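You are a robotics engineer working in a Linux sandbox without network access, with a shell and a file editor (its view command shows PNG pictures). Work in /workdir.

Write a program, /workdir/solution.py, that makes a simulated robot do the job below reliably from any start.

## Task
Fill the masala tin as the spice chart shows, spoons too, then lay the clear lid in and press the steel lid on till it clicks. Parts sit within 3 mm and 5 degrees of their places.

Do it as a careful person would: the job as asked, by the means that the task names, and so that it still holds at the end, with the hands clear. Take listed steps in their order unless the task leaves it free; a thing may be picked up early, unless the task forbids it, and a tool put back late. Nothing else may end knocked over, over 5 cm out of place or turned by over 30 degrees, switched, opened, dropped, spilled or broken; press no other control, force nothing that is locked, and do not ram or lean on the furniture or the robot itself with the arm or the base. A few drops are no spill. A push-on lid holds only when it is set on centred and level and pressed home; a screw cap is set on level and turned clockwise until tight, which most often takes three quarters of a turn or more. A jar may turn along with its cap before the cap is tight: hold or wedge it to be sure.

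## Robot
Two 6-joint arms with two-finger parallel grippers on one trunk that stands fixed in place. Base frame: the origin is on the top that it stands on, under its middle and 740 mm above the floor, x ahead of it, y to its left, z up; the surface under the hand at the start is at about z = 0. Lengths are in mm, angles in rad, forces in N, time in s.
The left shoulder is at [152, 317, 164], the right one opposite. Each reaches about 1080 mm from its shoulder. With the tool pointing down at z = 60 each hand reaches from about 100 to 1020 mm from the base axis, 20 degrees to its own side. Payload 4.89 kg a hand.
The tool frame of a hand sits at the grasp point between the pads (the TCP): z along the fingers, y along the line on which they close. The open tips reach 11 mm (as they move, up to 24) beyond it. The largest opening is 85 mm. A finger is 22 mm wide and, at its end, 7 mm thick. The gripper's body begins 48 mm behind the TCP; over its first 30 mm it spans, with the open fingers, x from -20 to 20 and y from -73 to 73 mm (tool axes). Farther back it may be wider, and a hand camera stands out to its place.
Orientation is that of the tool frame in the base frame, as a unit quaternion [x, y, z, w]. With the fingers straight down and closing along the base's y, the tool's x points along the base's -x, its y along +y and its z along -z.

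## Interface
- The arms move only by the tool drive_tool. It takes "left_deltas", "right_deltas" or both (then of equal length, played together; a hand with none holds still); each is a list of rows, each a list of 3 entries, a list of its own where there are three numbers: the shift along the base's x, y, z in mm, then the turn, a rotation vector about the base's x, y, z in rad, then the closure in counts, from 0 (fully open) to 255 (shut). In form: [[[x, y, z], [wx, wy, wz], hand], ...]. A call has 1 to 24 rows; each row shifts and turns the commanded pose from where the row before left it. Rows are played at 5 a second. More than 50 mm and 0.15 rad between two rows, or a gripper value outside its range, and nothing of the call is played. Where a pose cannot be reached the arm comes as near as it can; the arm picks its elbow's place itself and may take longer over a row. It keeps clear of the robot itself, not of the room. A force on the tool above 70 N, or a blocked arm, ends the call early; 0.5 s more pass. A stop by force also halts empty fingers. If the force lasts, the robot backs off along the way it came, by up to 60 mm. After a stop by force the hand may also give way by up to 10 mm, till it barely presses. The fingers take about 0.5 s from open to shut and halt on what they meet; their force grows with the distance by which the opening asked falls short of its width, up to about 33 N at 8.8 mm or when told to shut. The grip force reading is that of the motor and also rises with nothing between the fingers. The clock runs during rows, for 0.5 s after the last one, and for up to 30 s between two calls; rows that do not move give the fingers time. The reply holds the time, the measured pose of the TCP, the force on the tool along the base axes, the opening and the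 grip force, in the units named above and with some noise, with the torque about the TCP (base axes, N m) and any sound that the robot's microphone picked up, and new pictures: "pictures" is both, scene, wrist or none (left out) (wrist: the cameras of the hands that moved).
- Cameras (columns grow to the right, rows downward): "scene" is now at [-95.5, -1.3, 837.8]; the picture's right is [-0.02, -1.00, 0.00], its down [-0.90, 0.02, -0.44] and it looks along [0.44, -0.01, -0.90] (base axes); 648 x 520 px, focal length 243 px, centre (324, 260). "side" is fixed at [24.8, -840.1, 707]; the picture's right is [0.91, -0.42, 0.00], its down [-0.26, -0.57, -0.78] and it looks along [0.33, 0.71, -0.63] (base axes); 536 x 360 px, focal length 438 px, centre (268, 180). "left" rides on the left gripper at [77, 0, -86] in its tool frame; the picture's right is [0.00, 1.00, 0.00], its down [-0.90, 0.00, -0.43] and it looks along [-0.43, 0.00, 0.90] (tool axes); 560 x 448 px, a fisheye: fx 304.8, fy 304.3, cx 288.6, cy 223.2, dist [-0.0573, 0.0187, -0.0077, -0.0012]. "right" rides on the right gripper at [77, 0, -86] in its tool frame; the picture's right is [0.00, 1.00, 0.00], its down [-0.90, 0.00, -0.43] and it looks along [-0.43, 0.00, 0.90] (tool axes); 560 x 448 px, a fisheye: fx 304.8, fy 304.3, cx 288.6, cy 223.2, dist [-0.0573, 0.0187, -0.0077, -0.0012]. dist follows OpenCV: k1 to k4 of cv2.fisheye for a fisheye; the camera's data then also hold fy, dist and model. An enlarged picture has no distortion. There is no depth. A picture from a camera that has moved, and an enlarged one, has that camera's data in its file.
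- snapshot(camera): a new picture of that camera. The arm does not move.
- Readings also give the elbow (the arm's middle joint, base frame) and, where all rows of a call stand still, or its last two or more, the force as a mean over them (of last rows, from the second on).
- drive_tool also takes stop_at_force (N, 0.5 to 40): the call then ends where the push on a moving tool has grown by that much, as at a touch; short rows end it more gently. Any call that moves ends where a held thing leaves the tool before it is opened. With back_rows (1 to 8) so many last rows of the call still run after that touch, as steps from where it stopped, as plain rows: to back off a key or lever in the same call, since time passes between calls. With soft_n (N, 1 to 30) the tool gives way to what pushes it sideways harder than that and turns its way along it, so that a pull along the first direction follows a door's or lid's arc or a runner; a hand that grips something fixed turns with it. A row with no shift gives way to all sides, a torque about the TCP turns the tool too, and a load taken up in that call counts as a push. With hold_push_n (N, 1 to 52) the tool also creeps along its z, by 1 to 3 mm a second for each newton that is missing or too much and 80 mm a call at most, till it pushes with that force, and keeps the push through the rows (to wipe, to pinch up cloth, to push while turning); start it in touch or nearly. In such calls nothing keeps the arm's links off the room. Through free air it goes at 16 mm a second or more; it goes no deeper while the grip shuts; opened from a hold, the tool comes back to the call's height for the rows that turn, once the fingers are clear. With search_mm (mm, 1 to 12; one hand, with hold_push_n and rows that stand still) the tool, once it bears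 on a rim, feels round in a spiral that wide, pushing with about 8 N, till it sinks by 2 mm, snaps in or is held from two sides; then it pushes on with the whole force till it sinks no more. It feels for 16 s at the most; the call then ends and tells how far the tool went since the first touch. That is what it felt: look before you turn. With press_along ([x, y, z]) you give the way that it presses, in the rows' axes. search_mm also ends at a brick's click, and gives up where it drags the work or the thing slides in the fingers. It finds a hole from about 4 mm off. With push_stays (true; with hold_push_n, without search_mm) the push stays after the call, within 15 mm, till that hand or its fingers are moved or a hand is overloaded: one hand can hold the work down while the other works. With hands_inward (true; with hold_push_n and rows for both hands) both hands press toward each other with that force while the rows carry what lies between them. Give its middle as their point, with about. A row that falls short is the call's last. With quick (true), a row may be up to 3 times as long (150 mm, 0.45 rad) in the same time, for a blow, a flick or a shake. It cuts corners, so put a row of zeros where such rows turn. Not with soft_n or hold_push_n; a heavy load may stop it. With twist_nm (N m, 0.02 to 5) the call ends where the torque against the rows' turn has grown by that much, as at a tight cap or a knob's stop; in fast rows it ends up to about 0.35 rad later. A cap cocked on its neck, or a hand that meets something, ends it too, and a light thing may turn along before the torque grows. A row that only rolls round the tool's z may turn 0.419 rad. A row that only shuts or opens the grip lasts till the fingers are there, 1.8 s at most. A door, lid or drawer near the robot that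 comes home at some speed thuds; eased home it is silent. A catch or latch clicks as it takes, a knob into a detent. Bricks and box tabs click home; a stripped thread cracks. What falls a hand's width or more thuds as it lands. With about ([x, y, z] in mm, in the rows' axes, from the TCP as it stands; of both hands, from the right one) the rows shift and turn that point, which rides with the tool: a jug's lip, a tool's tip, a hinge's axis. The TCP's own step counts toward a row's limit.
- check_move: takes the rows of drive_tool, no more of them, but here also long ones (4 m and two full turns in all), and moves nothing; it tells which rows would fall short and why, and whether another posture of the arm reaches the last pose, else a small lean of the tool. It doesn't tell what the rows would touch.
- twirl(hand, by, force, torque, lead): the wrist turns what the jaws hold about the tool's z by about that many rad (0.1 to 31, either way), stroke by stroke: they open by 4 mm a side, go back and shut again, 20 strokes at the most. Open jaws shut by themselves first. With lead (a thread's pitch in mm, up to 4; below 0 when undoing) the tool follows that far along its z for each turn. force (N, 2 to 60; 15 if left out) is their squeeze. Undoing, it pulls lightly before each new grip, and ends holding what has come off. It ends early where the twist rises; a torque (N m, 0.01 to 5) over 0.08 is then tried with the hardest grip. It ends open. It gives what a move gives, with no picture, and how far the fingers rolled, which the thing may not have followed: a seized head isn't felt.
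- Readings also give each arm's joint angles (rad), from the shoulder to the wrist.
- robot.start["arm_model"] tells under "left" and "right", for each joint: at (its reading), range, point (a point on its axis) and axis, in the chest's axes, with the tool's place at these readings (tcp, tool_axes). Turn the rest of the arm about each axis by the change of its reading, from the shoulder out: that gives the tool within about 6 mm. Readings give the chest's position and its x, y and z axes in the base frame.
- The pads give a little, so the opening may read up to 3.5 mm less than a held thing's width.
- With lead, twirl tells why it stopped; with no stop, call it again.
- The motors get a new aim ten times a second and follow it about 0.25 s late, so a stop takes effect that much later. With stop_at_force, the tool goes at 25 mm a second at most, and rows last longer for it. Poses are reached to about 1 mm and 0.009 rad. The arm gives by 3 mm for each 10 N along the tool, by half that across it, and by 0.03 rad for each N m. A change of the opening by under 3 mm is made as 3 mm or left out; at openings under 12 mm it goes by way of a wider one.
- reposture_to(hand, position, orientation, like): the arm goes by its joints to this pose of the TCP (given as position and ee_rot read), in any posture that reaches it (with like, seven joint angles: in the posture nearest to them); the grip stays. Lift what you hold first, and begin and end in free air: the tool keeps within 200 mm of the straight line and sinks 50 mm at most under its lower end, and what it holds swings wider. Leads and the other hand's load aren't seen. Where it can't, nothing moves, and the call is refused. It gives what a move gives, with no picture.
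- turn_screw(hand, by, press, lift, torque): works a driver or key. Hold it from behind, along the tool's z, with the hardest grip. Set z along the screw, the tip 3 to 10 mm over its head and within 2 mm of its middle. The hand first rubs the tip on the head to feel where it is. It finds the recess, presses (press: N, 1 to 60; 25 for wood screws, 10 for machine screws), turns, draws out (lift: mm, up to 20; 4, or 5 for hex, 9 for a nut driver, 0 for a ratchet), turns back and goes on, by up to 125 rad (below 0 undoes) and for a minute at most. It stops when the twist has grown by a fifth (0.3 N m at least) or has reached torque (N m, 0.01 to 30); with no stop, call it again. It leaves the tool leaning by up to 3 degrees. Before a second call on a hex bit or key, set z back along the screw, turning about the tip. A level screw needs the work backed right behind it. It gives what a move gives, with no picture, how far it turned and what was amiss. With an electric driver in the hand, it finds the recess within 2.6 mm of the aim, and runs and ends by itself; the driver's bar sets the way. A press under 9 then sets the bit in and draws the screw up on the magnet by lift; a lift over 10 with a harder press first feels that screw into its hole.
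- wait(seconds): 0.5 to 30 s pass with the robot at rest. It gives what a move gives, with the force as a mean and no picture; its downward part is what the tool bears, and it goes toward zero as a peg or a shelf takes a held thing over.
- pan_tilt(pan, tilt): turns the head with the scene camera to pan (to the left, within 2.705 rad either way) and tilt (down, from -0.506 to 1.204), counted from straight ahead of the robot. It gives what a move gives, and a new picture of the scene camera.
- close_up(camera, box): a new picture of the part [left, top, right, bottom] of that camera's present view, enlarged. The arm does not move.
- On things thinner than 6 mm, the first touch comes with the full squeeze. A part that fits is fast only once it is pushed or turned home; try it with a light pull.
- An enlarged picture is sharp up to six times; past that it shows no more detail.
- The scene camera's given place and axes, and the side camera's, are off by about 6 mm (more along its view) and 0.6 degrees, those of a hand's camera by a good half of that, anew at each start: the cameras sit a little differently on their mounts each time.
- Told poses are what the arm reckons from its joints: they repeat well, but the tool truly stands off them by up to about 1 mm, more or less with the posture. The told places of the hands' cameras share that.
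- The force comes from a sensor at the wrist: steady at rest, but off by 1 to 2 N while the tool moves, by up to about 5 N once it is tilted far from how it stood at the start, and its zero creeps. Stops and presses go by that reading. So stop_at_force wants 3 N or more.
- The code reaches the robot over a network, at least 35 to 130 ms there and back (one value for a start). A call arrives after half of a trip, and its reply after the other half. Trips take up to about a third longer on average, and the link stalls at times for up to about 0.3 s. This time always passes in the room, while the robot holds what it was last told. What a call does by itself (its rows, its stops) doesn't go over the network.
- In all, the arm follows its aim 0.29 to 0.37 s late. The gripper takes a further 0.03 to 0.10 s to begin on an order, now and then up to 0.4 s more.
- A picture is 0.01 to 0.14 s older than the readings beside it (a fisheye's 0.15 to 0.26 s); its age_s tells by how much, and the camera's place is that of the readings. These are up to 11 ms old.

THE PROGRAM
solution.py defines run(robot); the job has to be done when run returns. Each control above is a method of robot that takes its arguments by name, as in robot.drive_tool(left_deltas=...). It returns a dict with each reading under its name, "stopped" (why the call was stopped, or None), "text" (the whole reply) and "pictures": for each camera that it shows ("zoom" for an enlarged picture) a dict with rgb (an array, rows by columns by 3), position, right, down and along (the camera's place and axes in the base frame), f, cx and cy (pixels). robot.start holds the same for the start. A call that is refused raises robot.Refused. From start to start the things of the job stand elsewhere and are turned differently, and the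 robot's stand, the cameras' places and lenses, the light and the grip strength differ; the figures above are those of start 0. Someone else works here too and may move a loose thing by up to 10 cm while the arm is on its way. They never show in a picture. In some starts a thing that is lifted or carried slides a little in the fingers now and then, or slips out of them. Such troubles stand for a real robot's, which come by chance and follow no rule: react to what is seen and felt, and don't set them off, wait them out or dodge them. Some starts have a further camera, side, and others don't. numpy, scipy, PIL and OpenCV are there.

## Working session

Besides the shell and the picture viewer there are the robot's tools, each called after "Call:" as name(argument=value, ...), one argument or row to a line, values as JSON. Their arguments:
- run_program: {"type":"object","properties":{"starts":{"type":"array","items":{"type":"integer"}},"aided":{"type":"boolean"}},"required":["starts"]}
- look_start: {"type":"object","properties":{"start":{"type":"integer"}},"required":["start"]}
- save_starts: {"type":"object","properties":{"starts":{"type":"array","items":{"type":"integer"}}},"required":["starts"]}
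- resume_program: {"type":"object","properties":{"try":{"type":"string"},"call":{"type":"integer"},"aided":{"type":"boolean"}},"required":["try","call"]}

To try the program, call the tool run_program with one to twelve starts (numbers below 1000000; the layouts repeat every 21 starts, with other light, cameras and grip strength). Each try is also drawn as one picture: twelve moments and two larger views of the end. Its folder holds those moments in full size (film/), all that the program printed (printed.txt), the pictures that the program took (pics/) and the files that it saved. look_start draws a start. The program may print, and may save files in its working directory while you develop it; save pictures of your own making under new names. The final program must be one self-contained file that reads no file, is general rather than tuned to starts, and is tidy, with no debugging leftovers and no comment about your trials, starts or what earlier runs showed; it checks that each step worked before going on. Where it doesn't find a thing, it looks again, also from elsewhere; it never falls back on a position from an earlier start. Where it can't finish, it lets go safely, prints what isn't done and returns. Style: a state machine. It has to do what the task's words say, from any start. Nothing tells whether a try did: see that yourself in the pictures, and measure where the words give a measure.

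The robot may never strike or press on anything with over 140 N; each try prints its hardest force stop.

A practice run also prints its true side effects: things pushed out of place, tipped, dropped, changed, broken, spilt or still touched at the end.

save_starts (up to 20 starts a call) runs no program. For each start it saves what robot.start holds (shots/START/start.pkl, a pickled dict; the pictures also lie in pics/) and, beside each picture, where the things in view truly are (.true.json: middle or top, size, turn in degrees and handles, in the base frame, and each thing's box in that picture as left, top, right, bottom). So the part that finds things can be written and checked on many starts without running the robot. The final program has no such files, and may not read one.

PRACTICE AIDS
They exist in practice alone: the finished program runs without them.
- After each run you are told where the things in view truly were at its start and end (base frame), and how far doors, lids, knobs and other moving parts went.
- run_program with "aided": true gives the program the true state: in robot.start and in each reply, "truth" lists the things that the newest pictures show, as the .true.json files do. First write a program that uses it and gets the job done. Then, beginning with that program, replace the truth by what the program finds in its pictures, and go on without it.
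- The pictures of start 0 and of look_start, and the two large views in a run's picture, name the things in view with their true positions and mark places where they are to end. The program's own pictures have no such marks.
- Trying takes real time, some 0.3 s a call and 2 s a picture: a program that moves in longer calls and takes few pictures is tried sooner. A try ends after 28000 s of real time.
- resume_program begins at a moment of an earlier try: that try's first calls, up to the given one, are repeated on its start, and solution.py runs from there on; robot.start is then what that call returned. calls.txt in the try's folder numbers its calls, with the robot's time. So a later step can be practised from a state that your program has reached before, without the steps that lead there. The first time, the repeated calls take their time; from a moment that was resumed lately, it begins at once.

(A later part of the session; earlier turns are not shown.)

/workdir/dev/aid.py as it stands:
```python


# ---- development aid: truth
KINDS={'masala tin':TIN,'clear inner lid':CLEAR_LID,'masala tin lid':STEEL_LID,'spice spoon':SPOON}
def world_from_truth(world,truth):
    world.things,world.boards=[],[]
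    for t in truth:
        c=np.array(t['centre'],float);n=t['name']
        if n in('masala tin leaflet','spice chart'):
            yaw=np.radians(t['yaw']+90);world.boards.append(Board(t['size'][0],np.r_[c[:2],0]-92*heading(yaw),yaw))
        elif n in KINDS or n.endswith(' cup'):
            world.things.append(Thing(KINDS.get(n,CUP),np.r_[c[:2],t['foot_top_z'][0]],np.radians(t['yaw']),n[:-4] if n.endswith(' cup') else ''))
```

```bash
cd /workdir && cat src/7_job.py
```

```text
# ---------------------------------------------------------------------------------- the job

SLOT_ORDER = (0, 3, 4, 2, 1, 5, 6)  # the leaflet's order; 0 is the middle, then clockwise from the far side


class State(Enum):
    SURVEY = auto()
    READ_CHART = auto()
    SEARCH = auto()
    CALIBRATE = auto()
    CHOOSE = auto()
    EXAMINE = auto()
    APPROACH = auto()
    GRASP = auto()
    SET_ASIDE = auto()
    TURN_OVER = auto()
    SLIDE_TIN = auto()
    PUT = auto()
    INSPECT = auto()
    NUDGE_CUP = auto()
    NUDGE_SPOON = auto()
    PRESS = auto()
    RECOVER = auto()
    FINISH = auto()


@dataclass(eq=False)
class Step:
    """One part to be put in its place; slot is where that is on the chart."""
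    kind: Kind
    spice: str = ""
    slot: int = 0
    thing: Thing = None
    tries: Counter = field(default_factory=Counter)
    failed: list = field(default_factory=list)

    def __str__(self):
        return f"{self.spice} {self.kind.name}".strip()


class Job:
    """The state machine. Each state is the method of its name, and returns the next state."""

    def __init__(self, robot):
        self.rig = Rig(robot)
        self.world = self.rig.world
        self.arm = self.world.arms[0]
        self.steps, self.step = [], None
        self.pattern_yaw = 0.0
        self.rough_boards, self.calibration_views = [], []
        self.closed = False
        self.placing = self.pick = self.hold = None
        self.last_seen = self.tin_seen_by = None
        self.strayed = set()  # kinds of which a part has gone missing above the table
        self.troubles = []

    def run(self):
        state = State.SURVEY
        for _ in range(600):
            if state is State.FINISH:
                break
            try:
                state = getattr(self, state.name.lower())()
            except (Trouble, ValueError, IndexError) as trouble:  # a fit with too little to go on raises the last two
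                print(f"{state.name.lower()}: {trouble}")
                self.troubles.append(trouble)
                state = State.RECOVER if len(self.troubles) < 25 else State.FINISH
        self.finish()

    # What is where

    @property
    def tin(self):
        return self.world.all(TIN)[0]

    @property
    def calibrated(self):
        return all(arm.camera_error is not None for arm in self.world.arms)

    def contents(self):
        held = self.hold and self.hold.thing
        return [thing for thing in self.world.things if thing.kind is not TIN and thing is not held
                and thing.place[2] > 0 and apart(thing.place, self.tin.place) < TIN.radius]

    def missing(self):
        kinds = COUNTS if self.calibrated else [TIN]
        return [kind for kind in kinds if len(self.world.all(kind)) < COUNTS[kind]]

    def fallen(self):
        return [thing for thing in self.world.things if thing.fallen]

    def places(self, step):
        """Where a step's part belongs in the tin and, for a spoon, also the middle of its cup."""
        way = heading(self.pattern_yaw - (step.slot - 1) * np.pi / 3)
        place = self.tin.place + (RING_RADIUS if step.slot else 0) * way
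        if step.kind is not SPOON:
            return [place + SEATS[TIN, step.kind] * UP]
        cups = [cup.place for cup in self.world.all(CUP) if apart(cup.place, place) < 10]
        return [middle + SPICE_TOP * UP for middle in [place + TIN_FLOOR * UP, *cups]]

    def target(self, step):
        """Where to leave a step's part; a spoon goes a hair toward its bowl, for the fingers' sake."""
        yaw = self.pattern_yaw - np.pi / 2
        place = np.mean(self.places(step), 0) - 0.6 * (step.kind is SPOON) * heading(yaw)
        return Thing(step.kind, place, yaw, step.spice)

    def slide_target(self, step):
        """Where to slide a step's part, if at all: to its place or, for a spoon, to where the fingers fit round it."""
        thing = step.thing
        if step.kind not in LIDS and not thing.upset and length(thing.place - self.target(step).place) < 15:
            return self.target(step)
        for cup in self.world.all(CUP):
            place = cup.place + SPICE_TOP * UP - 3 * heading(thing.yaw)
            if step.kind is SPOON and not thing.tilt and 2 < length(thing.place - place) < 18:
                return replace(thing, place=place)
        return None

    def is_placed(self, step):
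        """Whether a step's part is in its place; the margins widen once it has been corrected a few times."""
        if step.thing is None or step.thing.place[2] != self.target(step).place[2]:
            return False
        patience = min(step.tries["nudge"] + max(step.tries["set in"] - 1, 0), 3) / 3
        margin = {CUP: 1.6 + 1.1 * patience, SPOON: 1.9 + patience}.get(step.kind, 4.5)
        askew = step.kind is SPOON and abs(wrap(step.thing.yaw - self.target(step).yaw)) > 0.045 + 0.035 * patience
        return not askew and all(apart(step.thing.place, place) < margin for place in self.places(step))

    def use(self, arm):
        """Makes this the working arm, with the other one out of its way."""
        if arm is not self.arm:
            self.arm.park()
            self.arm = arm

    def look_at(self, aim, distance, arms=None, turn=None, pitch=0.0):
        """Brings a hand over a point and returns its view; turn asks for a turn of the wrist."""
        yaws, pitches = np.array(list(product(around(24), np.radians([0, 20, -20, 35, -35, 50])))).T
        options = []
        for arm in arms or self.world.arms:
            poses = arm.unwound(backed_off(np.column_stack([np.tile(aim, (len(yaws), 1)), yaws, pitches]), distance))
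            room, own = self.world.margins(arm, poses, WIDE_OPEN)
            own = np.minimum(own, self.world.margins(arm, poses, WIDE_OPEN, sight_line(distance))[1] + 10)
            costs = 0.2 * effort(poses, arm.pose) if turn is None else 90 * np.abs(twist(arm.hand, poses) - turn)
            costs += 400 * np.abs(pitches - pitch)
            options += [(cost + 60 * (arm is not self.arm), arm, pose)
                        for cost, pose, fits in zip(costs, poses, (room > 12) & (own > 0)) if fits]
        for _, arm, pose in sorted(options, key=lambda option: option[0])[:4]:
            self.use(arm)
            path = arm.route(pose)
            if path:
                arm.follow(path)
                if arm.opening < WIDE_OPEN - 5:
                    arm.set_opening(WIDE_OPEN)
                return arm.look()
        return None

    def scene(self, pan=0.0, tilt=1.15):
        return self.rig.view(self.rig.call("pan_tilt", pan=pan, tilt=tilt)["pictures"]["scene"])

    def close_up(self, scene, points):
        """The scene camera's enlarged view of these points."""
        pixels = np.clip(scene.project(points), 0, scene.sight.shape[::-1])
        box = [*pixels.min(0).tolist(), *pixels.max(0).tolist()]
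        return self.rig.view(self.rig.call("close_up", camera="scene", box=box)["pictures"]["zoom"])

    def note_table(self, view, kinds=COUNTS):
        for thing in take_stock(view, self.world, kinds, self.strayed):
            self.forget(thing)

    def note_tin(self, view, weight=1.0):
        """Measures the tin and what shows in it, which counts with this weight; returns what was not found."""
        tin, contents = self.tin, sorted(self.contents(), key=lambda thing: -thing.place[2])
        lids = [thing for thing in contents if thing.kind in LIDS]
        landmark = lids[0] if lids and lids[0].kind is STEEL_LID else tin
        found = locate(view, self.world, landmark, [tin, *contents])
        if found is None:
            return [landmark]
        shift = (found.place - tin.place) * [1, 1, 0]
        for thing in (tin, *contents):
            thing.place = thing.place + shift
        landmark.place, unseen = found.place, []
        for thing in [] if self.hold else lids[:1] or contents:
            found = measure(view, thing)
            if found is None:
                unseen.append(thing)
            else:
                thing.place = thing.place + weight * (found.place - thing.place)
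                thing.yaw += weight * wrap(found.yaw - thing.yaw)
        return unseen

    def suspect(self, view):
        """Marks the likeliest place at which a strayed part may lie askew, to be examined."""
        kinds = [kind for kind in self.missing() if kind in self.strayed]
        if kinds and TIN not in self.missing() and not self.fallen():
            places = [np.r_[place[:2], 20] for place in (self.last_seen, self.tin.place, *odd_spots(view, self.world))
                      if all(apart(place, mirage) > 50 for mirage in self.world.mirages)]
            places.sort(key=lambda place: apart(place, self.last_seen))
            self.world.things += [Thing(kinds[0], place, fallen=True) for place in places[:1]]

    def forget(self, thing):
        """Strikes a part that is not where it was from the world, together with what lay in it."""
        self.last_seen = thing.place
        inside = [other for other in self.world.things if (thing.kind, other.kind) in SEATS
                  and other.place[2] > thing.place[2] and apart(other.place, thing.place) < thing.kind.radius]
        self.strike([thing, *inside])

    def strike(self, lost):
        self.strayed |= {thing.kind for thing in lost if thing.place[2] > 0 or thing.fallen or thing.upset}
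        self.world.things = [thing for thing in self.world.things if thing not in lost]
        for step in self.steps:
            if step.thing in lost:
                step.thing = None

    # The states

    def survey(self):
        """Finds the table and its walls, and clears the arms away from the view."""
        self.world.table = find_table([self.scene()])
        for arm in self.world.arms:
            arm.set_opening(WIDE_OPEN)
            arm.choose_rest()
        self.world.table = find_table([self.scene(0.5), self.scene()])
        self.pattern_yaw = self.world.table.yaw
        return State.READ_CHART

    def read_chart(self):
        """Finds the two boards and turns the chart into the list of steps."""
        for pan in (self.world.table.yaw, self.world.table.yaw - 0.4, self.world.table.yaw + 0.4):
            scene = self.scene(pan, 0.9)
            self.world.boards = self.rough_boards = find_boards(scene, self.world.table)
            if not self.world.boards:
                continue
            self.world.table.reach_under(self.world.boards)
            chart = self.world.boards[0]
            reading = read_chart(self.close_up(scene, chart.corners(30)), chart)
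            if reading:
                spices, with_spoon = reading
                self.steps = ([Step(CUP, spices[slot], slot) for slot in SLOT_ORDER]
                              + [Step(SPOON, spices[slot], slot) for slot in with_spoon]
                              + [Step(CLEAR_LID), Step(STEEL_LID)])
                return State.SEARCH
        raise Trouble("the spice chart could not be read")

    def search(self):
        """Looks over the table until every part is accounted for; before the calibration, only for the tin."""
        for pan in (0, 0.4, -0.4):
            if TIN in self.missing() and not self.calibrated:
                self.note_table(self.scene(pan), [TIN])
        cells = grid([-120, -760], [680, 800], 20)
        wanted = np.minimum(self.world.table.inset(cells), from_feet(cells)) > 20
        focus, spread = (np.array([280, 0]), 500) if self.last_seen is None else (self.last_seen, 120)
        for distance in (200, 140, 260):
            unseen = wanted.copy()
            for _ in range(14):
                if self.fallen() or not self.missing():
                    return State.CHOOSE if self.calibrated else State.CALIBRATE
                unseen &= self.world.room(cells + 2 * UP) > 10
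                if not unseen.any():
                    break
                need = ndimage.gaussian_filter(unseen * np.exp(-apart(cells, focus) / spread), 3) * unseen
                aim = cells[np.unravel_index(np.argmax(need), need.shape)]
                unseen[apart(cells, aim) < 50] = False
                view = self.look_at(aim, distance)
                if view is not None:
                    self.note_table(view, COUNTS if self.calibrated else [TIN])
                    self.suspect(view)
                    seen = view.without(self.world.all(TIN)).sample(cells)[1] & view.sample(cells + 40 * UP)[1]
                    seen &= view.grain(cells) < 1.1
                    unseen[ndimage.binary_erosion(seen, border_value=1)] = False
        print("Not found:", ", ".join(kind.name for kind in self.missing()))
        return State.FINISH

    def calibrate(self):
        """Learns how a hand's camera sits on its mount, from views of the tin's rim from all sides."""
        arm = min(self.world.arms, key=lambda arm: (arm.camera_error is not None, arm is not self.arm))
        sightings = []
        for turn, distance in ((2.2, 150), (1.1, 60), (0, 170), (-1.1, 60), (-2.2, 110)):
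            view = self.look_at(self.tin.place + TIN.height * UP, distance, [arm], turn)
            found = view and measure(view, self.tin, 35, least_score=0.45)
            if found:
                self.tin.place = found.place * [1, 1, 0]
                sightings.append((view, arm.axes, found))
        error, disagreement = fit_camera(sightings) if len(sightings) > 2 else (None, np.inf)
        if disagreement > 0.6 + 0.1 * len(self.troubles):
            self.forget(self.tin)
            raise Trouble("the tin did not stay in its place for the calibration")
        arm.camera_error = error
        views = [view.corrected(axes, error) for view, axes, _ in sightings]
        self.calibration_views += views
        self.world.boards = [fit_board(self.calibration_views, board) for board in self.rough_boards]
        self.note_tin(views[-1])
        for view in views:
            self.note_table(view)
        return State.CHOOSE if self.calibrated else State.CALIBRATE

    def choose(self):
        """Takes the first step that is not done."""
        if self.fallen():
            return State.EXAMINE
        if self.missing():
            return State.SEARCH
        self.strayed, self.world.mirages = set(), []
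        name_cups(self.world)
        self.bind_parts()
        covered = max([0] + [index for index, step in enumerate(self.steps)
                             if step.kind in LIDS and step.thing in self.contents()])
        open_steps = [step for step in self.steps[covered:] if not self.is_placed(step)]
        if not open_steps:
            return State.PRESS
        self.step = step = max(open_steps, key=lambda step: step.thing.upset)
        if max(step.tries["put"], step.tries["nudge"]) > 7 or step.tries["approach"] > 24:
            return State.FINISH
        if self.slide_target(step):
            return State.NUDGE_CUP if step.kind is CUP else State.NUDGE_SPOON
        return State.APPROACH

    def bind_parts(self):
        for step in self.steps:
< truncated lines 319-415 >
...  pick.pose = shifted(pick.pose, found.place - thing.place)
        thing.place = found.place
        arm.trim(pick.pose)
        arm.set_opening(pick.grip.shut)
        if not pick.grip.holds(arm):
            self.step.failed.append(pick)
            arm.set_opening(pick.opening)
            arm.move(hover)
            raise Trouble(f"the fingers did not close on the {thing}")
        self.hold = Hold(arm, thing, pick.grip)
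        if pick.direct and thing.flipped:
            return State.TURN_OVER
        by_tin = apart(thing.place, self.tin.place) < TIN.radius + thing.upset * thing.kind.radius
        lowest = thing.place[2] + thing.kind.waist - thing.kind.middle_height(thing.tilt)
        arm.move(shifted(arm.pose, max(14, by_tin * (TIN.height + 12 - lowest)) * UP), step=7)
        return State.PUT if pick.direct else State.SET_ASIDE

    def check_hold(self, view):
        """Measures how the part lies in the hand; tells whether that is still much as it was taken."""
        hold, pose = self.hold, self.arm.pose
        if not hold.grip.holds(self.arm):
            raise Trouble(f"the {hold.thing} has slipped out")
        found = measure_held(view, hold.carried(pose))
        return hold.note(found) < 4 if found else self.step.tries["put"] > 3

    def carry(self, goal, then):
        """Takes the held part to a pose, if it can without passing over other parts."""
        hold = self.hold
        loose = [thing for thing in self.world.loose() if thing not in (hold.thing, self.tin)]

        def beside(things, poses):
            places = poses[:, :3] + turned(hold.offset, poses[:, 3])
            gaps = [apart(places, thing.place) - thing.kind.radius - hold.thing.kind.radius for thing in things]
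            return np.min([*gaps, np.full(len(poses), 99)], 0)

        shunned = [] if hold.thing.kind in LIDS else [loose + [self.tin], loose + self.contents()]
        for things in (*shunned, loose, []):
            path = self.arm.route(goal, hold.load(), [hold.thing], then, partial(beside, things))
            if path:
                self.arm.follow(path, step=22)
                return True
        return False

    def lower(self, pose, beyond=4):
        """Lowers the held part until it bears on something; returns how far short of the pose that was."""
        self.arm.lift(pose[2] - beyond - self.arm.position[2], 4, stop_at_force=4)
        return self.arm.position[2] - pose[2]

    def let_go(self, opening):
        thing, found = self.hold.thing, self.hold.carried(self.arm.pose)
        self.arm.set_opening(opening)
        thing.place, thing.yaw = np.r_[found.place[:2], self.world.support(thing.kind, found.place)], found.yaw
        thing.fallen, self.hold = thing.upset, None

    def set_aside(self):
        """Puts the held part on a free spot, to be taken again with a better grip."""
        hold = self.hold
        for _, pose in zip(range(5), spots_aside(self.world, hold, self.placing)):
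            if self.carry(shifted(pose, 20 * UP), [pose, hold.grip.hover(pose)]):
                self.lower(pose, beyond=14)
                self.let_go(hold.grip.opening)
                self.arm.move(hold.grip.hover(self.arm.pose))
                return State.CHOOSE
        raise Trouble(f"there is no free spot for the {hold.thing}")

    def turn_over(self):
        """Tips a spoon that lies upside down over its bowl's edge, so that it settles the right way up."""
        arm, spoon = self.arm, self.hold.thing
        arm.move(*somersault(self.pick.pose, spoon), step=15)
        self.let_go(BY_FOOT.opening)
        self.forget(spoon)
        arm.move(shifted(arm.pose, 50 * UP), step=15)
        return State.SEARCH

    def put_poses(self, yaws=None):
        """The poses that leave the held part in its place, best first."""
        hold, target = self.hold, self.target(self.step)
        if hold.thing.kind is SPOON:
            yaws = np.array([target.yaw - hold.turn])
        poses = hold.poses(target.place, around(240) if yaws is None else yaws)
        scores = rate_puts(self.world, self.arm, poses, hold.thing, hold.grip, target, -2.5)
        scores -= 0.4 * np.abs(poses[:, 3] - self.arm.pose[3])
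        return [poses[index] for index in np.argsort(-scores) if np.isfinite(scores[index])]

    def tin_has_stayed(self, above):
        """Looks past a held lid that is about to hide the tin."""
        for side in (1, -1):
            if self.carry(shifted(above, 60 * side * heading(above[3] + np.pi / 2)), [above]):
                found = measure(self.arm.look().without([self.hold.carried(self.arm.pose)]), self.tin)
                return found is not None and apart(found.place, self.tin.place) < 4
        return True

    def wind_in(self, above):
        """Circles down past the rim of the tin, which leaves the clear lid little play; tells whether it got in."""
        turns = np.linspace(0, 2.5 * np.pi, 11)
        helix = [shifted(above, 2.2 * heading(turn) - (11 + 1.1 * turn) * UP) for turn in turns]
        return not self.arm.move(*helix, shifted(above, -21 * UP), step=4, stop_at_force=15)

    def set_in(self, pose, above):
        """Lowers the held part from above its place, and lets go of it if it gets there."""
        arm, kind = self.arm, self.step.kind
        self.rig.heard_click = False
        short = self.lower(pose) if kind is not CLEAR_LID or self.wind_in(above) else np.inf
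        if kind is STEEL_LID and 2.2 < short < 16:
            arm.feel_round()
            arm.lift(3, 3)
            short = self.lower(pose)
        if short > {CLEAR_LID: 8.5, STEEL_LID: 4}.get(kind, 2.5):
            arm.move(above, step=15)
            return False
        if kind not in LIDS:
            arm.trim(pose)
        self.let_go(self.hold.grip.width + RELEASE)
        arm.lift(20, 8)
        return True

    def put(self):
        """Carries the part over its place, lines it up by sight, and sets it down."""
        arm, step = self.arm, self.step
        step.tries["put"] += 1
        poses = self.check_hold(arm.look()) and self.put_poses()
        if not poses:
            return State.SET_ASIDE
        if step.kind in LIDS and not self.tin_has_stayed(over_tin(poses[0], self.target(step))):
            self.tin_seen_by = None
            return State.SET_ASIDE
        for pose in poses[:60:15]:
            if self.carry(over_tin(pose, self.target(step)), [pose]):
                break
        else:
            return State.SET_ASIDE
        for _ in range(4):
            view = arm.look()
            if step.kind not in LIDS and self.tin in self.note_tin(view):
                self.tin_seen_by = None
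                return State.SET_ASIDE
            poses = self.check_hold(view) and self.put_poses(pose[3] + np.radians(np.arange(-8, 9)))
            if not poses:
                return State.SET_ASIDE
            pose, above = poses[0], over_tin(poses[0], self.target(step))
            lined_up = apart(above, arm.pose) < 5
            arm.move(above)
            if lined_up and self.set_in(pose, above):
                step.tries["set in"] += 1
                return State.INSPECT
            if lined_up and step.kind in LIDS:
                break
        self.tin_seen_by = None
        return State.SET_ASIDE

    def inspect(self):
        """Measures everything in the tin from above, and from a second side before it finds fault."""
        arm = self.arm
        if arm.pose[2] < TIN.height + 50:
            arm.lift(TIN.height + 55 - arm.pose[2], 25)
        other_side, looks = np.copysign(1.2, -twist(arm.hand, arm.pose)[0]), 1
        for turn in (None, other_side, -other_side):
            view = self.look_at(self.tin.place + TIN.height * UP, 75, [arm], turn)
            unseen = self.note_tin(view, 1 / looks) if view is not None else [self.tin]
            if not unseen:
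                self.tin_seen_by = arm
                if looks > 1 or all(self.is_placed(step) for step in self.steps if step.thing in self.contents()):
                    return State.CHOOSE
                looks += 1
        for thing in unseen if looks == 1 else []:
            self.forget(thing)
        return State.CHOOSE

    def reach_over(self, start, end, opening):
        """Brings a hand over the start of a short level stroke; returns the stroke's poses for that hand."""
        for arm, turn in product(sorted(self.world.arms, key=lambda arm: arm is not self.arm), (0, np.pi)):
            first = arm.unwound(np.array([start + [0, 0, 0, turn, 0]]))[0]
            above, last = shifted(first, 45 * UP), first + end - start
            if self.world.margins(arm, np.array([above, first, last]), opening)[1].min() >= 0:
                self.use(arm)
                path = arm.route(above, then=[first, last])
                if path:
                    arm.follow(path)
                    arm.set_opening(opening)
                    return first, last
        raise Trouble(f"the {self.step} is out of reach")

    def nudge_cup(self):
        """Slides a cup in the tin to its place by spreading the fingertips inside it."""
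        cup, target = self.step.thing, self.target(self.step)
        self.step.tries["nudge"] += 1
        spread = 2 * (np.sqrt(CUP.rings[0][0] ** 2 - FINGER_HALF_WIDTH ** 2) - 7) + 0.8
        height, yaw = (CUP.height - 4 + tip_reach(spread)) * UP, bearing(target.place - cup.place) + np.pi / 2
        start, end = self.reach_over(*(np.r_[thing.place + height, yaw, 0] for thing in (cup, target)), 20)
        if measure(self.arm.look(), cup) and not self.arm.move(start, step=5, stop_at_force=5):
            self.arm.move(end, step=3)
            self.arm.trim(end)
            self.arm.set_opening(spread)
            self.arm.set_opening(24)
        return State.INSPECT

    def nudge_spoon(self):
        """Slides and turns a spoon in its cup with the shut fingertips resting on it."""
        spoon, target = self.step.thing, self.slide_target(self.step)
        self.step.tries["nudge"] += 1
        start = np.r_[spoon.place + (SPOON.height + tip_reach(0)) * UP, spoon.yaw, 0]
        stroke = np.r_[(target.place - spoon.place)[:2], 0, wrap(target.yaw - spoon.yaw), 0]
        start, _ = self.reach_over(start, start + stroke, 0)
        arm = self.arm
        touched = arm.move(shifted(start, 5 * UP), shifted(start, -4 * UP), step=3, stop_at_force=3)
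        if touched and arm.pose[2] < start[2] + 3:
            arm.lift(-1.5, 2)
            arm.glide(stroke)
        return State.INSPECT

    def ease_after(self, shift):
        """How easily the step's part could be taken and placed with the tin shifted."""
        world, thing, parts = self.world, self.step.thing, [self.tin, *self.contents()]
        track = np.linspace(0, shift, 4)[1:] + self.tin.place + 2 * UP
        if np.min([world.room(track, parts), world.table.inset(track), from_feet(track)]) < TIN.radius + 4:
            return -np.inf
        with world.changed(parts, [replace(part, place=part.place + shift) for part in parts]):
            placing = Placing(world, thing, self.target(self.step))
            picks = list(placing.picks(thing)) or shifting_picks(world, thing)
            return placing.ease + max((pick.score for pick in picks), default=-np.inf)

    def slide_tin(self):
        """Draws the tin a little way to a handier spot, with the shut fingertips hooked behind its wall."""
        ways, stroke = heading(around(12)), 35
        eases = [self.ease_after(stroke * way) for way in ways]
        if not np.isfinite(max(eases)):
            raise Trouble("there is no handier spot for the tin")
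        way, height = ways[np.argmax(eases)], TIN.height - 15 + tip_reach(0)
        start = np.r_[self.tin.place + (TIN.radius - 25) * way + height * UP, bearing(way) + np.pi / 2, 0]
        start, end = self.reach_over(start, shifted(start, (stroke + 10) * way), 0)
        if not self.arm.move(start, step=5, stop_at_force=5):
            self.arm.move(end, step=2, stop_at_force=25)
        return State.INSPECT

    def press(self):
        """Presses on the steel lid's knob with the shut fingers, a little harder each time, until it clicks home."""
        self.step = step = self.steps[-1]
        step.tries["press"] += 1
        if step.tries["press"] > 4:
            return State.FINISH
        arm = self.arm
        on_knob = step.thing.place + (STEEL_LID.height + tip_reach(0)) * UP
        knob = arm.unwound(np.array([[*on_knob, arm.pose[3], 0]]))[0]
        above = shifted(knob, 25 * UP)
        arm.set_opening(0)
        arm.travel(above)
        arm.move(shifted(knob, -8 * UP), step=3, stop_at_force=4)
        if arm.position[2] > knob[2] + 3.5:
            arm.feel_round()
        depth = 0
        while depth < 30 and arm.reading("force")[2] < (15 if self.rig.heard_click else 52):
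            arm.lift(-2, 1.5)
            depth += 2
        self.closed = self.rig.heard_click
        arm.lift(depth + 25, 10)
        return State.FINISH if self.closed else State.INSPECT

    def recover(self):
        """Gets the hand into a known state after something went wrong."""
        arm, hold = self.arm, self.hold
        if not self.steps:
            return State.SURVEY if len(self.troubles) < 3 else State.FINISH
        if hold and hold.grip.holds(arm):
            arm.lift(max(TIN.height + 15 - hold.carried(arm.pose).place[2], 0), 15)
            self.note_tin(arm.look().without([hold.carried(arm.pose)]))
            self.tin_seen_by = None
            return State.SET_ASIDE
        if hold:
            hold.thing.place = hold.carried(arm.pose).place
            self.forget(hold.thing)
            self.hold = self.tin_seen_by = None
        if arm.pose[2] < 150:
            arm.move(backed_off(arm.pose, (150 - arm.pose[2]) / np.cos(arm.pose[4])), step=15)
        thing = self.step and self.step.thing
        if not self.calibrated or self.missing():
            return State.SEARCH
        if thing and (thing.upset or thing in self.world.loose()):
            self.forget(thing)
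            return State.SEARCH
        return State.INSPECT

    def finish(self):
        """Leaves the hands empty and clear, and tells what is not done."""
        try:
            if self.hold:
                self.lower(shifted(self.arm.pose, -self.hold.carried(self.arm.pose).place[2] * UP))
                self.let_go(self.hold.grip.width + 2 * RELEASE)
                self.arm.move(backed_off(self.arm.pose, 50), step=15)
            self.arm.park()
        except Trouble as trouble:
            print(f"The hand could not be cleared: {trouble}")
        if self.closed:
            print("The tin is filled and closed.")
        elif self.steps and not self.missing():
            left = [f"place the {step}" for step in self.steps if not self.is_placed(step)]
            print("Not done:", ", ".join(left + ["press the steel lid on"]))
        else:
            print("Not done: the tin is not filled and closed.")


def run(robot):
    Job(robot).run()
```

```bash
cd /workdir && sed -n 315,420p src/7_job.py; ls runs/076_start162/pics | grep png | tail -20
```

```text
        return State.APPROACH

    def bind_parts(self):
        for step in self.steps:
            if step.kind is CUP:
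                step.thing = next(cup for cup in self.world.all(CUP) if cup.spice == step.spice)
            elif step.thing is None:
                taken = [each.thing for each in self.steps]
                spare = [thing for thing in self.world.all(step.kind) if thing not in taken]
                step.thing = min(spare, key=lambda thing: apart(thing.place, self.target(step).place))

    def examine(self):
        """Looks at a fallen part from several sides, to learn how it has landed."""
        thing, views = self.fallen()[0], []
        kind = thing.kind
        distance, pitch = (85, 0.0) if kind is SPOON else (110 + kind.radius / 2, -0.35)
        for turn in (2.4, 0.8, -0.8, -2.4):
            view = self.look_at(thing.place + kind.middle, distance, [self.arm] if views else None, turn, pitch)
            views += [view] if view else []
        self.strike([thing])
        found = find_askew(views, self.world, kind, thing.place, self.rig.random)
        if kind is SPOON and (not found.tilt if found else thing.place[2] == 0):
            found = side_up(views, found or thing)
        if found is None:
            self.world.mirages.append(thing.place)
        else:
            self.world.things.append(found)
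        return State.CHOOSE if len(self.world.mirages) < 12 else State.FINISH

    def approach(self):
        """Brings the open hand just over the part, and checks that the part is where it was."""
        step, thing = self.step, self.step.thing
        step.tries["approach"] += 1
        self.placing = Righting(self.world) if thing.flipped else Placing(self.world, thing, self.target(step))
        direct = [] if thing.tilt else list(self.placing.picks(thing))
        easy = [pick for pick in direct if pick.roomy and not pick.count_like(step.failed)]
        way = np.isfinite(self.placing.ease) and (
            self.reachable(easy) or self.reachable(direct + list(shifting_picks(self.world, thing))))
        if not way:
            step.tries["reach"] += 1
            if step.tries["reach"] in (2, 4) and thing in self.world.loose():
                return State.SLIDE_TIN
            raise Trouble(f"the {thing} or its place is out of reach")
        self.pick, path = way
        if self.pick.direct and (self.tin_seen_by is None or thing.kind in LIDS and self.tin_seen_by is not self.arm):
            return State.INSPECT
        arm, grip = self.arm, self.pick.grip
        arm.set_opening(self.pick.opening)
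        arm.follow(path)
        for _ in range(3):
            before, view = replace(thing), arm.look()
            shown = unblocked(view, self.world, thing)
            found = locate(shown, self.world, thing) if measurable(shown, thing) else thing
            if found is None:
                step.failed.append(self.pick)
            if thing in self.contents() and (found is None or apart(found.place, thing.place) > 6):
                return State.INSPECT
            if found is None:
                self.forget(thing)
                return State.SEARCH
            thing.place, thing.yaw = found.place, found.yaw
            self.note_table(view)
            if self.missing():
                step.failed += [self.pick] if step.tries["approach"] > 3 else []
                return State.SEARCH
            turn = wrap(thing.yaw - before.yaw) if grip.turn is not None else 0.0
            if apart(thing.place, before.place) > 12 or abs(turn) > 0.3:
                return State.CHOOSE
            self.pick.pose = grip.poses(arm, thing, self.pick.pose[4], self.pick.pose[3:4] + turn)[0]
            if apart(thing.place, before.place) < 3 and abs(turn) < 0.1:
                name_cups(self.world)
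                return State.GRASP if thing.kind is not CUP or thing.spice == self.step.spice else State.CHOOSE
            arm.move(grip.hover(self.pick.pose))
        return State.CHOOSE

    def reachable(self, picks):
        """The best pick that its arm has a way to, with that way."""
        picks = [replace(pick, score=pick.score - 20 * pick.count_like(self.step.failed)) for pick in picks]
        for pick in varied(picks, 6):
            self.use(pick.arm)
            path = pick.arm.route(pick.grip.hover(pick.pose), then=[pick.pose, shifted(pick.pose, 14 * UP)],
                                  opening=pick.opening)
            if path:
                return pick, path
        return None

    def grasp(self):
        """Lowers the fingers round the part, shuts them if it is between them, and lifts it a little."""
        arm, pick, thing = self.arm, self.pick, self.pick.thing
        hover = pick.grip.hover(pick.pose)
        if arm.move(hover, pick.pose, step=5, stop_at_force=6) and effort(arm.pose, pick.pose) > 3:
            self.step.failed.append(pick)
            arm.move(hover)
            raise Trouble(f"the fingers met something on the way to the {thing}")
        view = unblocked(arm.look(), self.world, thing)
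        found = measure(view, thing) if measurable(view, thing) else thing
        if found is None or apart(found.place, thing.place) > (6 if thing.flipped else 3):
            self.step.failed.append(pick)
            arm.move(hover)
            return State.CHOOSE
        pick.pose = shifted(pick.pose, found.place - thing.place)
        thing.place = found.place
        arm.trim(pick.pose)
        arm.set_opening(pick.grip.shut)
        if not pick.grip.holds(arm):
            self.step.failed.append(pick)
418_left.png
420_left.png
423_left.png
427_left.png
436_left.png
440_left.png
442_left.png
455_left.png
457_left.png
460_left.png
463_left.png
466_left.png
476_left.png
483_right.png
487_right.png
489_right.png
493_right.png
496_right.png
499_right.png
508_right.png
```

```bash
cd /workdir && cat src/5_arm.py; sed -n 1,110p src/2_world.py
```

```text
# ---------------------------------------------------------------------------------- moving

POSE_WEIGHTS = np.array([1, 1, 1, 90, 200])  # mm that a rad of yaw or of pitch counts for


def effort(a, b):
    return length((a - b) * POSE_WEIGHTS)


def plan_path(free, start, goal, low, high, random):
    """A chain of poses from start to goal that passes free(): straight, over the top, or by two growing trees."""

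    def clear_part(*path):
        poses = steps_along(path, 10, 0.07)
        blocked = np.flatnonzero(~free(poses))
        return poses[:blocked[0]] if len(blocked) else poses, not len(blocked)

    def shortened(path):
        path = [path[0], *steps_along(path, 60, 0.5)]
        kept = [0]
        while kept[-1] < len(path) - 1:
            ahead = range(len(path) - 1, kept[-1] + 1, -1)
            kept.append(next((i for i in ahead if clear_part(path[kept[-1]], path[i])[1]), kept[-1] + 1))
        return [path[i] for i in kept]

    if clear_part(start, goal)[1]:
        return [start, goal]
    for height in np.linspace(min(start[2], goal[2]), high[2], 6)[1:]:
        path = [start, *(shifted(end, max(0, height - end[2]) * UP) for end in (start, goal)), goal]
        if clear_part(*path)[1]:
            return shortened(path)
    trees = [[[start]], [[goal]]]
    for attempt in range(500):
        aim, branches = random.uniform(low, high), {}
        aim[2] = random.choice([aim[2], high[2]])
        for side in (attempt % 2, 1 - attempt % 2):
            branch = min(trees[side], key=lambda branch: effort(branch[-1], aim))
            poses, arrived = clear_part(branch[-1], aim)
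            if not arrived and len(poses) < 4:
                break
            aim = aim if arrived else poses[len(poses) * 2 // 3]
            branches[side] = branch + [aim]
            trees[side].append(branches[side])
            if arrived and len(branches) == 2:
                return shortened(branches[0] + branches[1][-2::-1])
    return None


class Rig:
    """The link to the robot, with its latest readings."""

    def __init__(self, robot):
        self.robot, self.readings = robot, dict(robot.start)
        self.world = World()
        self.world.arms = [Arm(self, hand) for hand in SIDES]
        self.random = np.random.default_rng(0)
        self.heard_click = False

    def call(self, control, **arguments):
        try:
            reply = getattr(self.robot, control)(**arguments)
        except self.robot.Refused as refusal:
            raise Trouble(f"{control} was refused: {refusal}") from refusal
        if isinstance(reply, dict):
            self.readings.update(reply)
            self.heard_click |= bool(re.search(r"heard:.*(click|snap)", reply["text"]))
        return reply

    def view(self, picture, arm=None):
        """A View of a picture taken just now; arm is the one that the camera rides on."""
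        capsules = MAST + [capsule for each in self.world.arms for capsule in each.capsules()]
        view = View(picture, capsules, slack=12 if arm else 0)
        return view if arm is None or arm.camera_error is None else view.corrected(arm.axes, arm.camera_error)


class Arm:
    """One arm with its gripper and camera."""

    def __init__(self, rig, hand):
        self.rig, self.hand = rig, hand
        self.closure = 0
        self.camera_error = None
        self.rest, self.at_rest = self.pose, self.capsules()
        self.take_aim(self.pose)

    def reading(self, name):
        return np.array(self.rig.readings[f"{self.hand}_{name}"], float)

    @property
    def position(self):
        return self.reading("position")

    @property
    def axes(self):
        return Rotation.from_quat(self.reading("ee_rot")).as_matrix()

    @property
    def opening(self):
        return float(self.reading("grip_width"))

    @property
    def pose(self):
        axes = self.axes
        angles = np.arctan2(-axes[0, 1], axes[1, 1]), np.arctan2(axes[2, 0], -axes[2, 2])
        return self.unwound(np.r_[self.position, angles][None])[0]

    def unwound(self, poses):
        """The same poses with their yaw on the turn that the wrist has to take."""
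        poses, pan = poses.copy(), Skeleton(self.hand, poses).pan
        poses[:, 3] = pan + wrap(poses[:, 3] - pan)
        return poses

    def capsules(self):
        return Skeleton(self.hand, self.pose).capsules(self.opening)

    def look(self):
        return self.rig.view(self.rig.call("snapshot", camera=self.hand)["pictures"][self.hand], self)

    def rows(self, poses):
        shifts = np.diff(np.vstack([self.aim, poses[:, :3]]), axis=0)
        turns = Rotation.from_matrix(np.concatenate([self.aim_axes[None], tool_axes(poses)]))
        turns = (turns[1:] * turns[:-1].inv()).as_rotvec()
        return [[shift.tolist(), turn.tolist(), self.closure] for shift, turn in zip(shifts, turns)]

    def still(self, count):
        return [[[0, 0, 0], [0, 0, 0], self.closure]] * count

    def drive(self, rows, **options):
        return self.rig.call("drive_tool", **{f"{self.hand}_deltas": rows}, **options)

    def take_aim(self, pose):
        """Notes the pose that the arm is told to hold, which the next rows start from.

        The arm stands up to half of its finest step off that pose; what is beyond that is drift.
        """
        miss, slip = self.position - pose[:3], Rotation.from_matrix(self.axes @ tool_axes(pose).T).as_rotvec()
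        self.aim = self.position - 0.75 * np.clip(miss, -0.55, 0.55)
        self.aim_axes = Rotation.from_rotvec(-0.75 * np.clip(slip, -0.005, 0.005)).as_matrix() @ self.axes

    def play(self, rows, **options):
        """Plays rows and comes to rest; tells whether a touch ended them."""
        rows = rows + self.still(1)
        for first in range(0, len(rows), 24):
            stop = self.drive(rows[first:first + 24], **options)["stopped"]
            if stop:
                self.take_aim(self.pose)
                if "as much as was asked" in stop:
                    return True
                raise Trouble(stop)
        return False

    def move(self, *poses, step=40, **options):
        """Goes straight from pose to pose; tells whether a touch ended the move."""
        touched = self.play(self.rows(steps_along([self.pose, *poses], step, 0.125)), **options)
        self.take_aim(self.pose if touched else poses[-1])
        return touched

    def trim(self, pose):
        """Comes as near to a pose, on the level, as the arm's finest step allows."""
        for _ in range(2):
            miss = pose[:2] - self.position[:2]
            if np.abs(miss).max() > 0.65:
                self.play([[[*miss, 0], [0, 0, 0], self.closure]])
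                self.take_aim(self.pose)

    def lift(self, height, step, **options):
        """Goes straight up, or down, and leaves the rest of the pose just as it is; tells of a touch."""
        count = int(abs(height) / step) + 1
        touched = self.play([[[0, 0, height / count], [0, 0, 0], self.closure]] * count, **options)
        self.take_aim(self.pose)
        return touched

    def glide(self, stroke):
        """Shifts and turns slowly on the level, and keeps whatever pressure it has."""
        count = int(effort(stroke, 0) / 4) + 1
        self.play([[[*stroke[:2] / count, 0], [0, 0, stroke[3] / count], self.closure]] * count)
        self.take_aim(self.pose)

    def feel_round(self):
        """Circles under a light push, so that a lid that has caught on a rim sinks level."""
        self.drive(self.still(20), hold_push_n=8, search_mm=4)
        self.take_aim(self.pose)

    def set_opening(self, opening):
        self.closure = int(np.clip(round(255 * (1 - opening / WIDE_OPEN)), 0, 255))
        self.drive(self.still(1))

    def allows(self, path):
        """Whether the robot itself finds a chain of poses in reach."""
        step = max(25, sum(effort(a, b) for a, b in zip(path, path[1:])) / max(1, 23 - len(path)))
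        rows = self.rows(steps_along(path, step, step / POSE_WEIGHTS[3]))
        return "every row is in reach" in self.rig.call("check_move", **{f"{self.hand}_deltas": rows[:24]})["text"]

    def route(self, goal, load=None, skip=(), then=(), also=None, opening=None):
        """A path to the goal that keeps clear of everything, from whose end the poses in then can be reached.

        also may give a further margin that the poses have to keep.
        """
        ends, carrying = np.array([self.pose, goal]), load is not None

        def margins(poses):
            room, own = self.rig.world.margins(self, poses, opening or self.opening, load, skip)
            return np.column_stack([room, own, also(poses) if also else np.zeros(len(poses))])

        at_ends = margins(ends) - 1.5
        low = np.r_[ends[:, :2].min(0) - 220, ends[:, 2].min(), ends[:, 3].min() - 1, ends[:, 4].min()]
        ceiling = max(*ends[:, 2], TIN.height + 20 + load[:, 2].max()) if carrying else ends[:, 2].max() + 220
        high = np.r_[ends[:, :2].max(0) + 220, ceiling, ends[:, 3].max() + 1, ends[:, 4].max()]
        for wanted_own in (0, 12, 25):
            def free(poses):
                """The margins may start out as small as they are at the ends, but have to grow."""
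                away = effort(poses[:, None], ends)[..., None]
                least = np.minimum((at_ends + away * [0.15, 0.05, 0.5]).min(1), [14 if carrying else 25, wanted_own, 0])
                return (margins(poses) >= least).all(1)

            path = plan_path(free, *ends, low, high, self.rig.random)
            if path is None:
                break
            if self.allows([*path, *then]):
                return path
        return None

    def follow(self, path, step=40):
        """Goes along a path; slowly if that ends in a tight spot, as the arm cuts corners at speed."""
        room, _ = self.rig.world.margins(self, path[-1], self.opening)
        self.move(*path[1:], step=step if room.min() > 9 else 10)
        if effort(self.pose, path[-1]) > 12:
            raise Trouble(f"the {self.hand} arm fell short of its aim")

    def travel(self, goal, **options):
        path = self.route(goal, **options)
        if path is None:
            raise Trouble(f"the {self.hand} arm has no clear way")
        self.follow(path)

    def choose_rest(self):
        """Moves high up and off to its own side, where it waits while the other arm works."""
        angles = SIDES[self.hand] * np.arange(-0.5, 1.0, 0.1)
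        places = SHOULDERS[self.hand] + 320 * heading(angles) + 240 * UP
        poses = np.column_stack([places, angles, np.zeros_like(angles)])
        room, own = self.rig.world.margins(self, poses, WIDE_OPEN)
        self.rest = poses[np.argmax(np.minimum(room, 50) + np.minimum(own, 10) - 40 * np.abs(angles - angles[6]))]
        self.move(shifted(self.pose, (self.rest[2] - self.pose[2]) * UP))
        self.park()
        self.at_rest = self.capsules()

    def park(self):
        if effort(self.pose, self.rest) > 15:
            self.travel(self.rest)


# ---------------------------------------------------------------------------------- the things

@dataclass(frozen=True)
class Kind:
    """A round part: its solid as rings (inner radius, outer radius, top) and its rim (radius, height).

    waist is the height of its middle or, for a lid, of its knob's middle.
    """
    name: str
    rings: tuple
    rim: tuple
    waist: float

    @property
    def middle(self):
        return self.waist * UP

    @property
    def radius(self):
        return max(ring[1] for ring in self.rings)

    @property
    def height(self):
        return max(ring[2] for ring in self.rings)

    def middle_height(self, tilt):
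        """How high its middle is over what it rests on, when it is tilted."""
        return self.waist * np.abs(np.cos(tilt)) + self.radius * np.sin(tilt)


TIN_FLOOR, SPICE_TOP, RING_RADIUS = 4.0, 24.0, 60.5
BOWL_OFFSET, HANDLE_HALF_WIDTH = 11.0, 4.0
TIN = Kind("tin", ((92, 95, 66), (0, 95, TIN_FLOOR)), (94.3, 66), 33)
CUP = Kind("cup", ((25.5, 29, 40), (0, 29, SPICE_TOP)), (28.6, 40), 20)
TIPPED_CUP_RINGS = ((0, 35, 55),)
SPOON = Kind("spoon", ((0, 21, 10),), (10, 10), 5)
CLEAR_LID = Kind("clear lid", ((0, 90.5, 3), (0, 9, 18)), (91, 4), 11)
STEEL_LID = Kind("steel lid", ((0, 99, 16), (0, 15, 36)), (94.7, 14.8), 27)
LIDS = (CLEAR_LID, STEEL_LID)
COUNTS = {STEEL_LID: 1, TIN: 1, CLEAR_LID: 1, CUP: 7, SPOON: 2}
SEATS = {(TIN, CUP): TIN_FLOOR, (CUP, SPOON): SPICE_TOP,  # how high a part sits in another
         (TIN, CLEAR_LID): TIN_FLOOR + CUP.height, (TIN, STEEL_LID): 54.0}


def play(host, kind):
    """How far off the middle of a host a part can be and still count as in it."""
    return max(host.radius - kind.radius, 0) + 12


@dataclass(eq=False)
class Thing:
    """A part, the middle of its underside and, for a spoon, where its handle points."""
    kind: Kind
    place: np.ndarray
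    yaw: float = 0.0
    spice: str = ""
    colours: list = field(default_factory=list)  # of its spice against the table, one for each sighting
    misses: int = 0  # how many views in a row have not borne it out
    fallen: bool = False  # it is not known yet which way up it has landed
    flipped: bool = False
    tilt: float = 0.0  # toward its yaw, if it lies askew; its place is then as if it lay level about the same middle

    def __str__(self):
        return f"{self.spice} {self.kind.name}".strip()

    @property
    def upset(self):
        return self.flipped or self.tilt > 0

    @property
    def rim_height(self):
        return 2.0 if self.flipped else self.kind.rim[1]

    def distance(self, points):
        radius, height = apart(points, self.place), points[..., 2] - self.place[2]
        nearest = np.inf
        for inner, outer, top in TIPPED_CUP_RINGS if self.tilt and self.kind is CUP else self.kind.rings:
            beside = np.maximum(inner - radius, radius - outer) if inner else radius - outer
            above = height - top
            outside = np.hypot(np.maximum(beside, 0), np.maximum(above, 0))
            nearest = np.minimum(nearest, outside + np.minimum(np.maximum(beside, above), 0))
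        return nearest

    def contour(self):
        """Points along the edge that shows best from above, and their level outward normals."""
        radius, height = self.kind.rim[0], self.rim_height
        normals = heading(around(int(40 + radius)))
        if self.kind is not SPOON:
            return self.place + radius * normals + height * UP, normals
        bowl = heading(np.linspace(0.7, 2 * np.pi - 0.7, 24))
        sides = [[along, side * HANDLE_HALF_WIDTH, 0, 0, side, 0] for along in range(1, 20, 2) for side in (-1, 1)]
        end = [[SPOON.radius, across, 0, 1, 0, 0] for across in (-2, 0, 2)]
        points, normals = np.hsplit(np.vstack([np.hstack([radius * bowl - [BOWL_OFFSET, 0, 0], bowl]), sides, end]), 2)
        turn = Rotation.from_rotvec(self.yaw * UP)
        return self.place + turn.apply(points) + height * UP, turn.apply(normals)

    def circle(self, radius, height):
        return self.place + radius * heading(around(24)) + height * UP

    def outline(self):
        """Points round the part's widest ring."""
        _, radius, top = self.kind.rings[0]
        ring = self.place + radius * heading(around(int(10 + radius / 4)))
        return np.concatenate([ring, ring + top * UP])


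@dataclass(eq=False)
class Board:
```

```bash
cd /workdir && python3 -c "
from PIL import Image
names=['455_left','457_left','460_left','463_left','466_left','476_left','483_right','487_right','496_right']
ims=[Image.open(f'runs/076_start162/pics/{n}.png').convert('RGB') for n in names]
w,h=ims[0].size
M=Image.new('RGB',(3*w,3*h))
for i,im in enumerate(ims): M.paste(im,((i%3)*w,(i//3)*h))
M.save('/tmp/m162.png')
"; cat /tmp/chk.py | head -40; cat dev/resume.py; cat dev/build.sh
```

```text
import numpy as np
# tin, salt, turmeric, mustard, coriander, chilli, cardamom, cumin, spoon(x,y,yaw)x2, clear, steel
D={115:[(355,160),(355,160),(295,161),(324,108),(384,106),(416,158),(387,211),(326,213),(295,160,-92),(416,159,-92),(354,159),(355,160)],
116:[(208,92),(209,91),(156,123),(154,62),(206,31),(260,60),(262,120),(210,152),(260,58,-121),(156,123,-122),(208,92),(208,92)],
117:[(265,148),(266,148),(205,139),(243,91),(304,99),(326,157),(288,205),(228,196),(205,140,-82),(326,158,-82),(265,148),(265,148)],
118:[(319,-98),(319,-99),(260,-115),(303,-157),(362,-141),(377,-84),(334,-41),(277,-55),(260,-113,-76),(377,-84,-76),(318,-99),(319,-98)],
119:[(321,69),(321,69),(261,82),(279,24),(340,11),(380,56),(362,114),(302,127),(381,57,-102),(262,83,-102),(321,69),(321,69)],
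120:[(298,133),(298,134),(237,133),(267,81),(328,80),(359,133),(329,185),(269,185),(359,134,-91),(237,134,-91),(298,133),(298,133)],
121:[(191,-104),(191,-104),(132,-117),(172,-163),(231,-150),(250,-92),(211,-47),(150,-59),(250,-92,-78),(130,-117,-78),(191,-105),(191,-104)],
122:[(331,96),(331,96),(271,99),(297,45),(358,41),(392,92),(365,146),(304,150),(393,93,-93),(271,100,-93),(331,96),(331,96)],
123:[(322,130),(323,131),(262,143),(281,85),(342,71),(382,117),(363,176),(303,188),(382,118,-101),(263,143,-101),(321,129),(322,130)],
124:[(322,114),(322,114),(261,122),(286,66),(346,57),(383,106),(360,162),(298,170),(262,123,-97),(383,107,-98),(322,114),(322,114)],
125:[(332,-89),(332,-88),(272,-86),(299,-140),(360,-143),(392,-92),(364,-39),(304,-35),(391,-92,-94),(272,-84,-93),(331,-89),(332,-89)],
127:[(277,187),(276,187),(217,192),(241,138),(301,131),(337,180),(312,236),(253,242),(217,193,-96),(337,181,-96),(276,186),(277,187)]}
np.set_printoptions(precision=1,suppress=True)
for s,d in D.items():
    z=[complex(*p[:2]) for p in d];c=z[0]
    P=np.array([z[i]-c for i in (5,4,3,2,7,6)]);Q=60.5*np.exp(-1j*np.arange(6)*np.pi/3);a=np.angle((P*Q.conj()).sum());Q=Q*np.exp(1j*a)
    print(s,'salt %.1f'%abs(z[1]-c),'ring',np.abs(P-Q),'yaw %.1f'%np.degrees(a),'spoons',[(round(np.abs(z[i]-c-Q[[0,3]]).min(),1).item(),round(d[i][2]+90-np.degrees(a),1).item()) for i in(8,9)],'lids %.1f %.1f'%(abs(z[10]-c),abs(z[11]-c)))
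"""resume.py RUN [CALL]: lists the resumable moments, or appends that moment's state to solution.py"""
import pickle,sys
D=pickle.load(open(f'/workdir/runs/{sys.argv[1]}/dumps.pkl','rb'))
if len(sys.argv)<3:print([(pickle.loads(d)['call'],pickle.loads(d)['step']) for d in D])
else:open('/workdir/solution.py','a').write('\nRESUME=%r\n'%[d for d in D if pickle.loads(d)['call']==int(sys.argv[2])][-1])
#!/bin/bash
# build.sh truth | log | final
cd /workdir
case $1 in
 truth) cat src/*.py dev/aid.py dev/truthy.py dev/log.py > solution.py;;
 log) cat src/*.py dev/log.py $2 > solution.py;;
 final) cat src/*.py > solution.py;;
esac
python3 -m py_compile solution.py && wc -l solution.py
```

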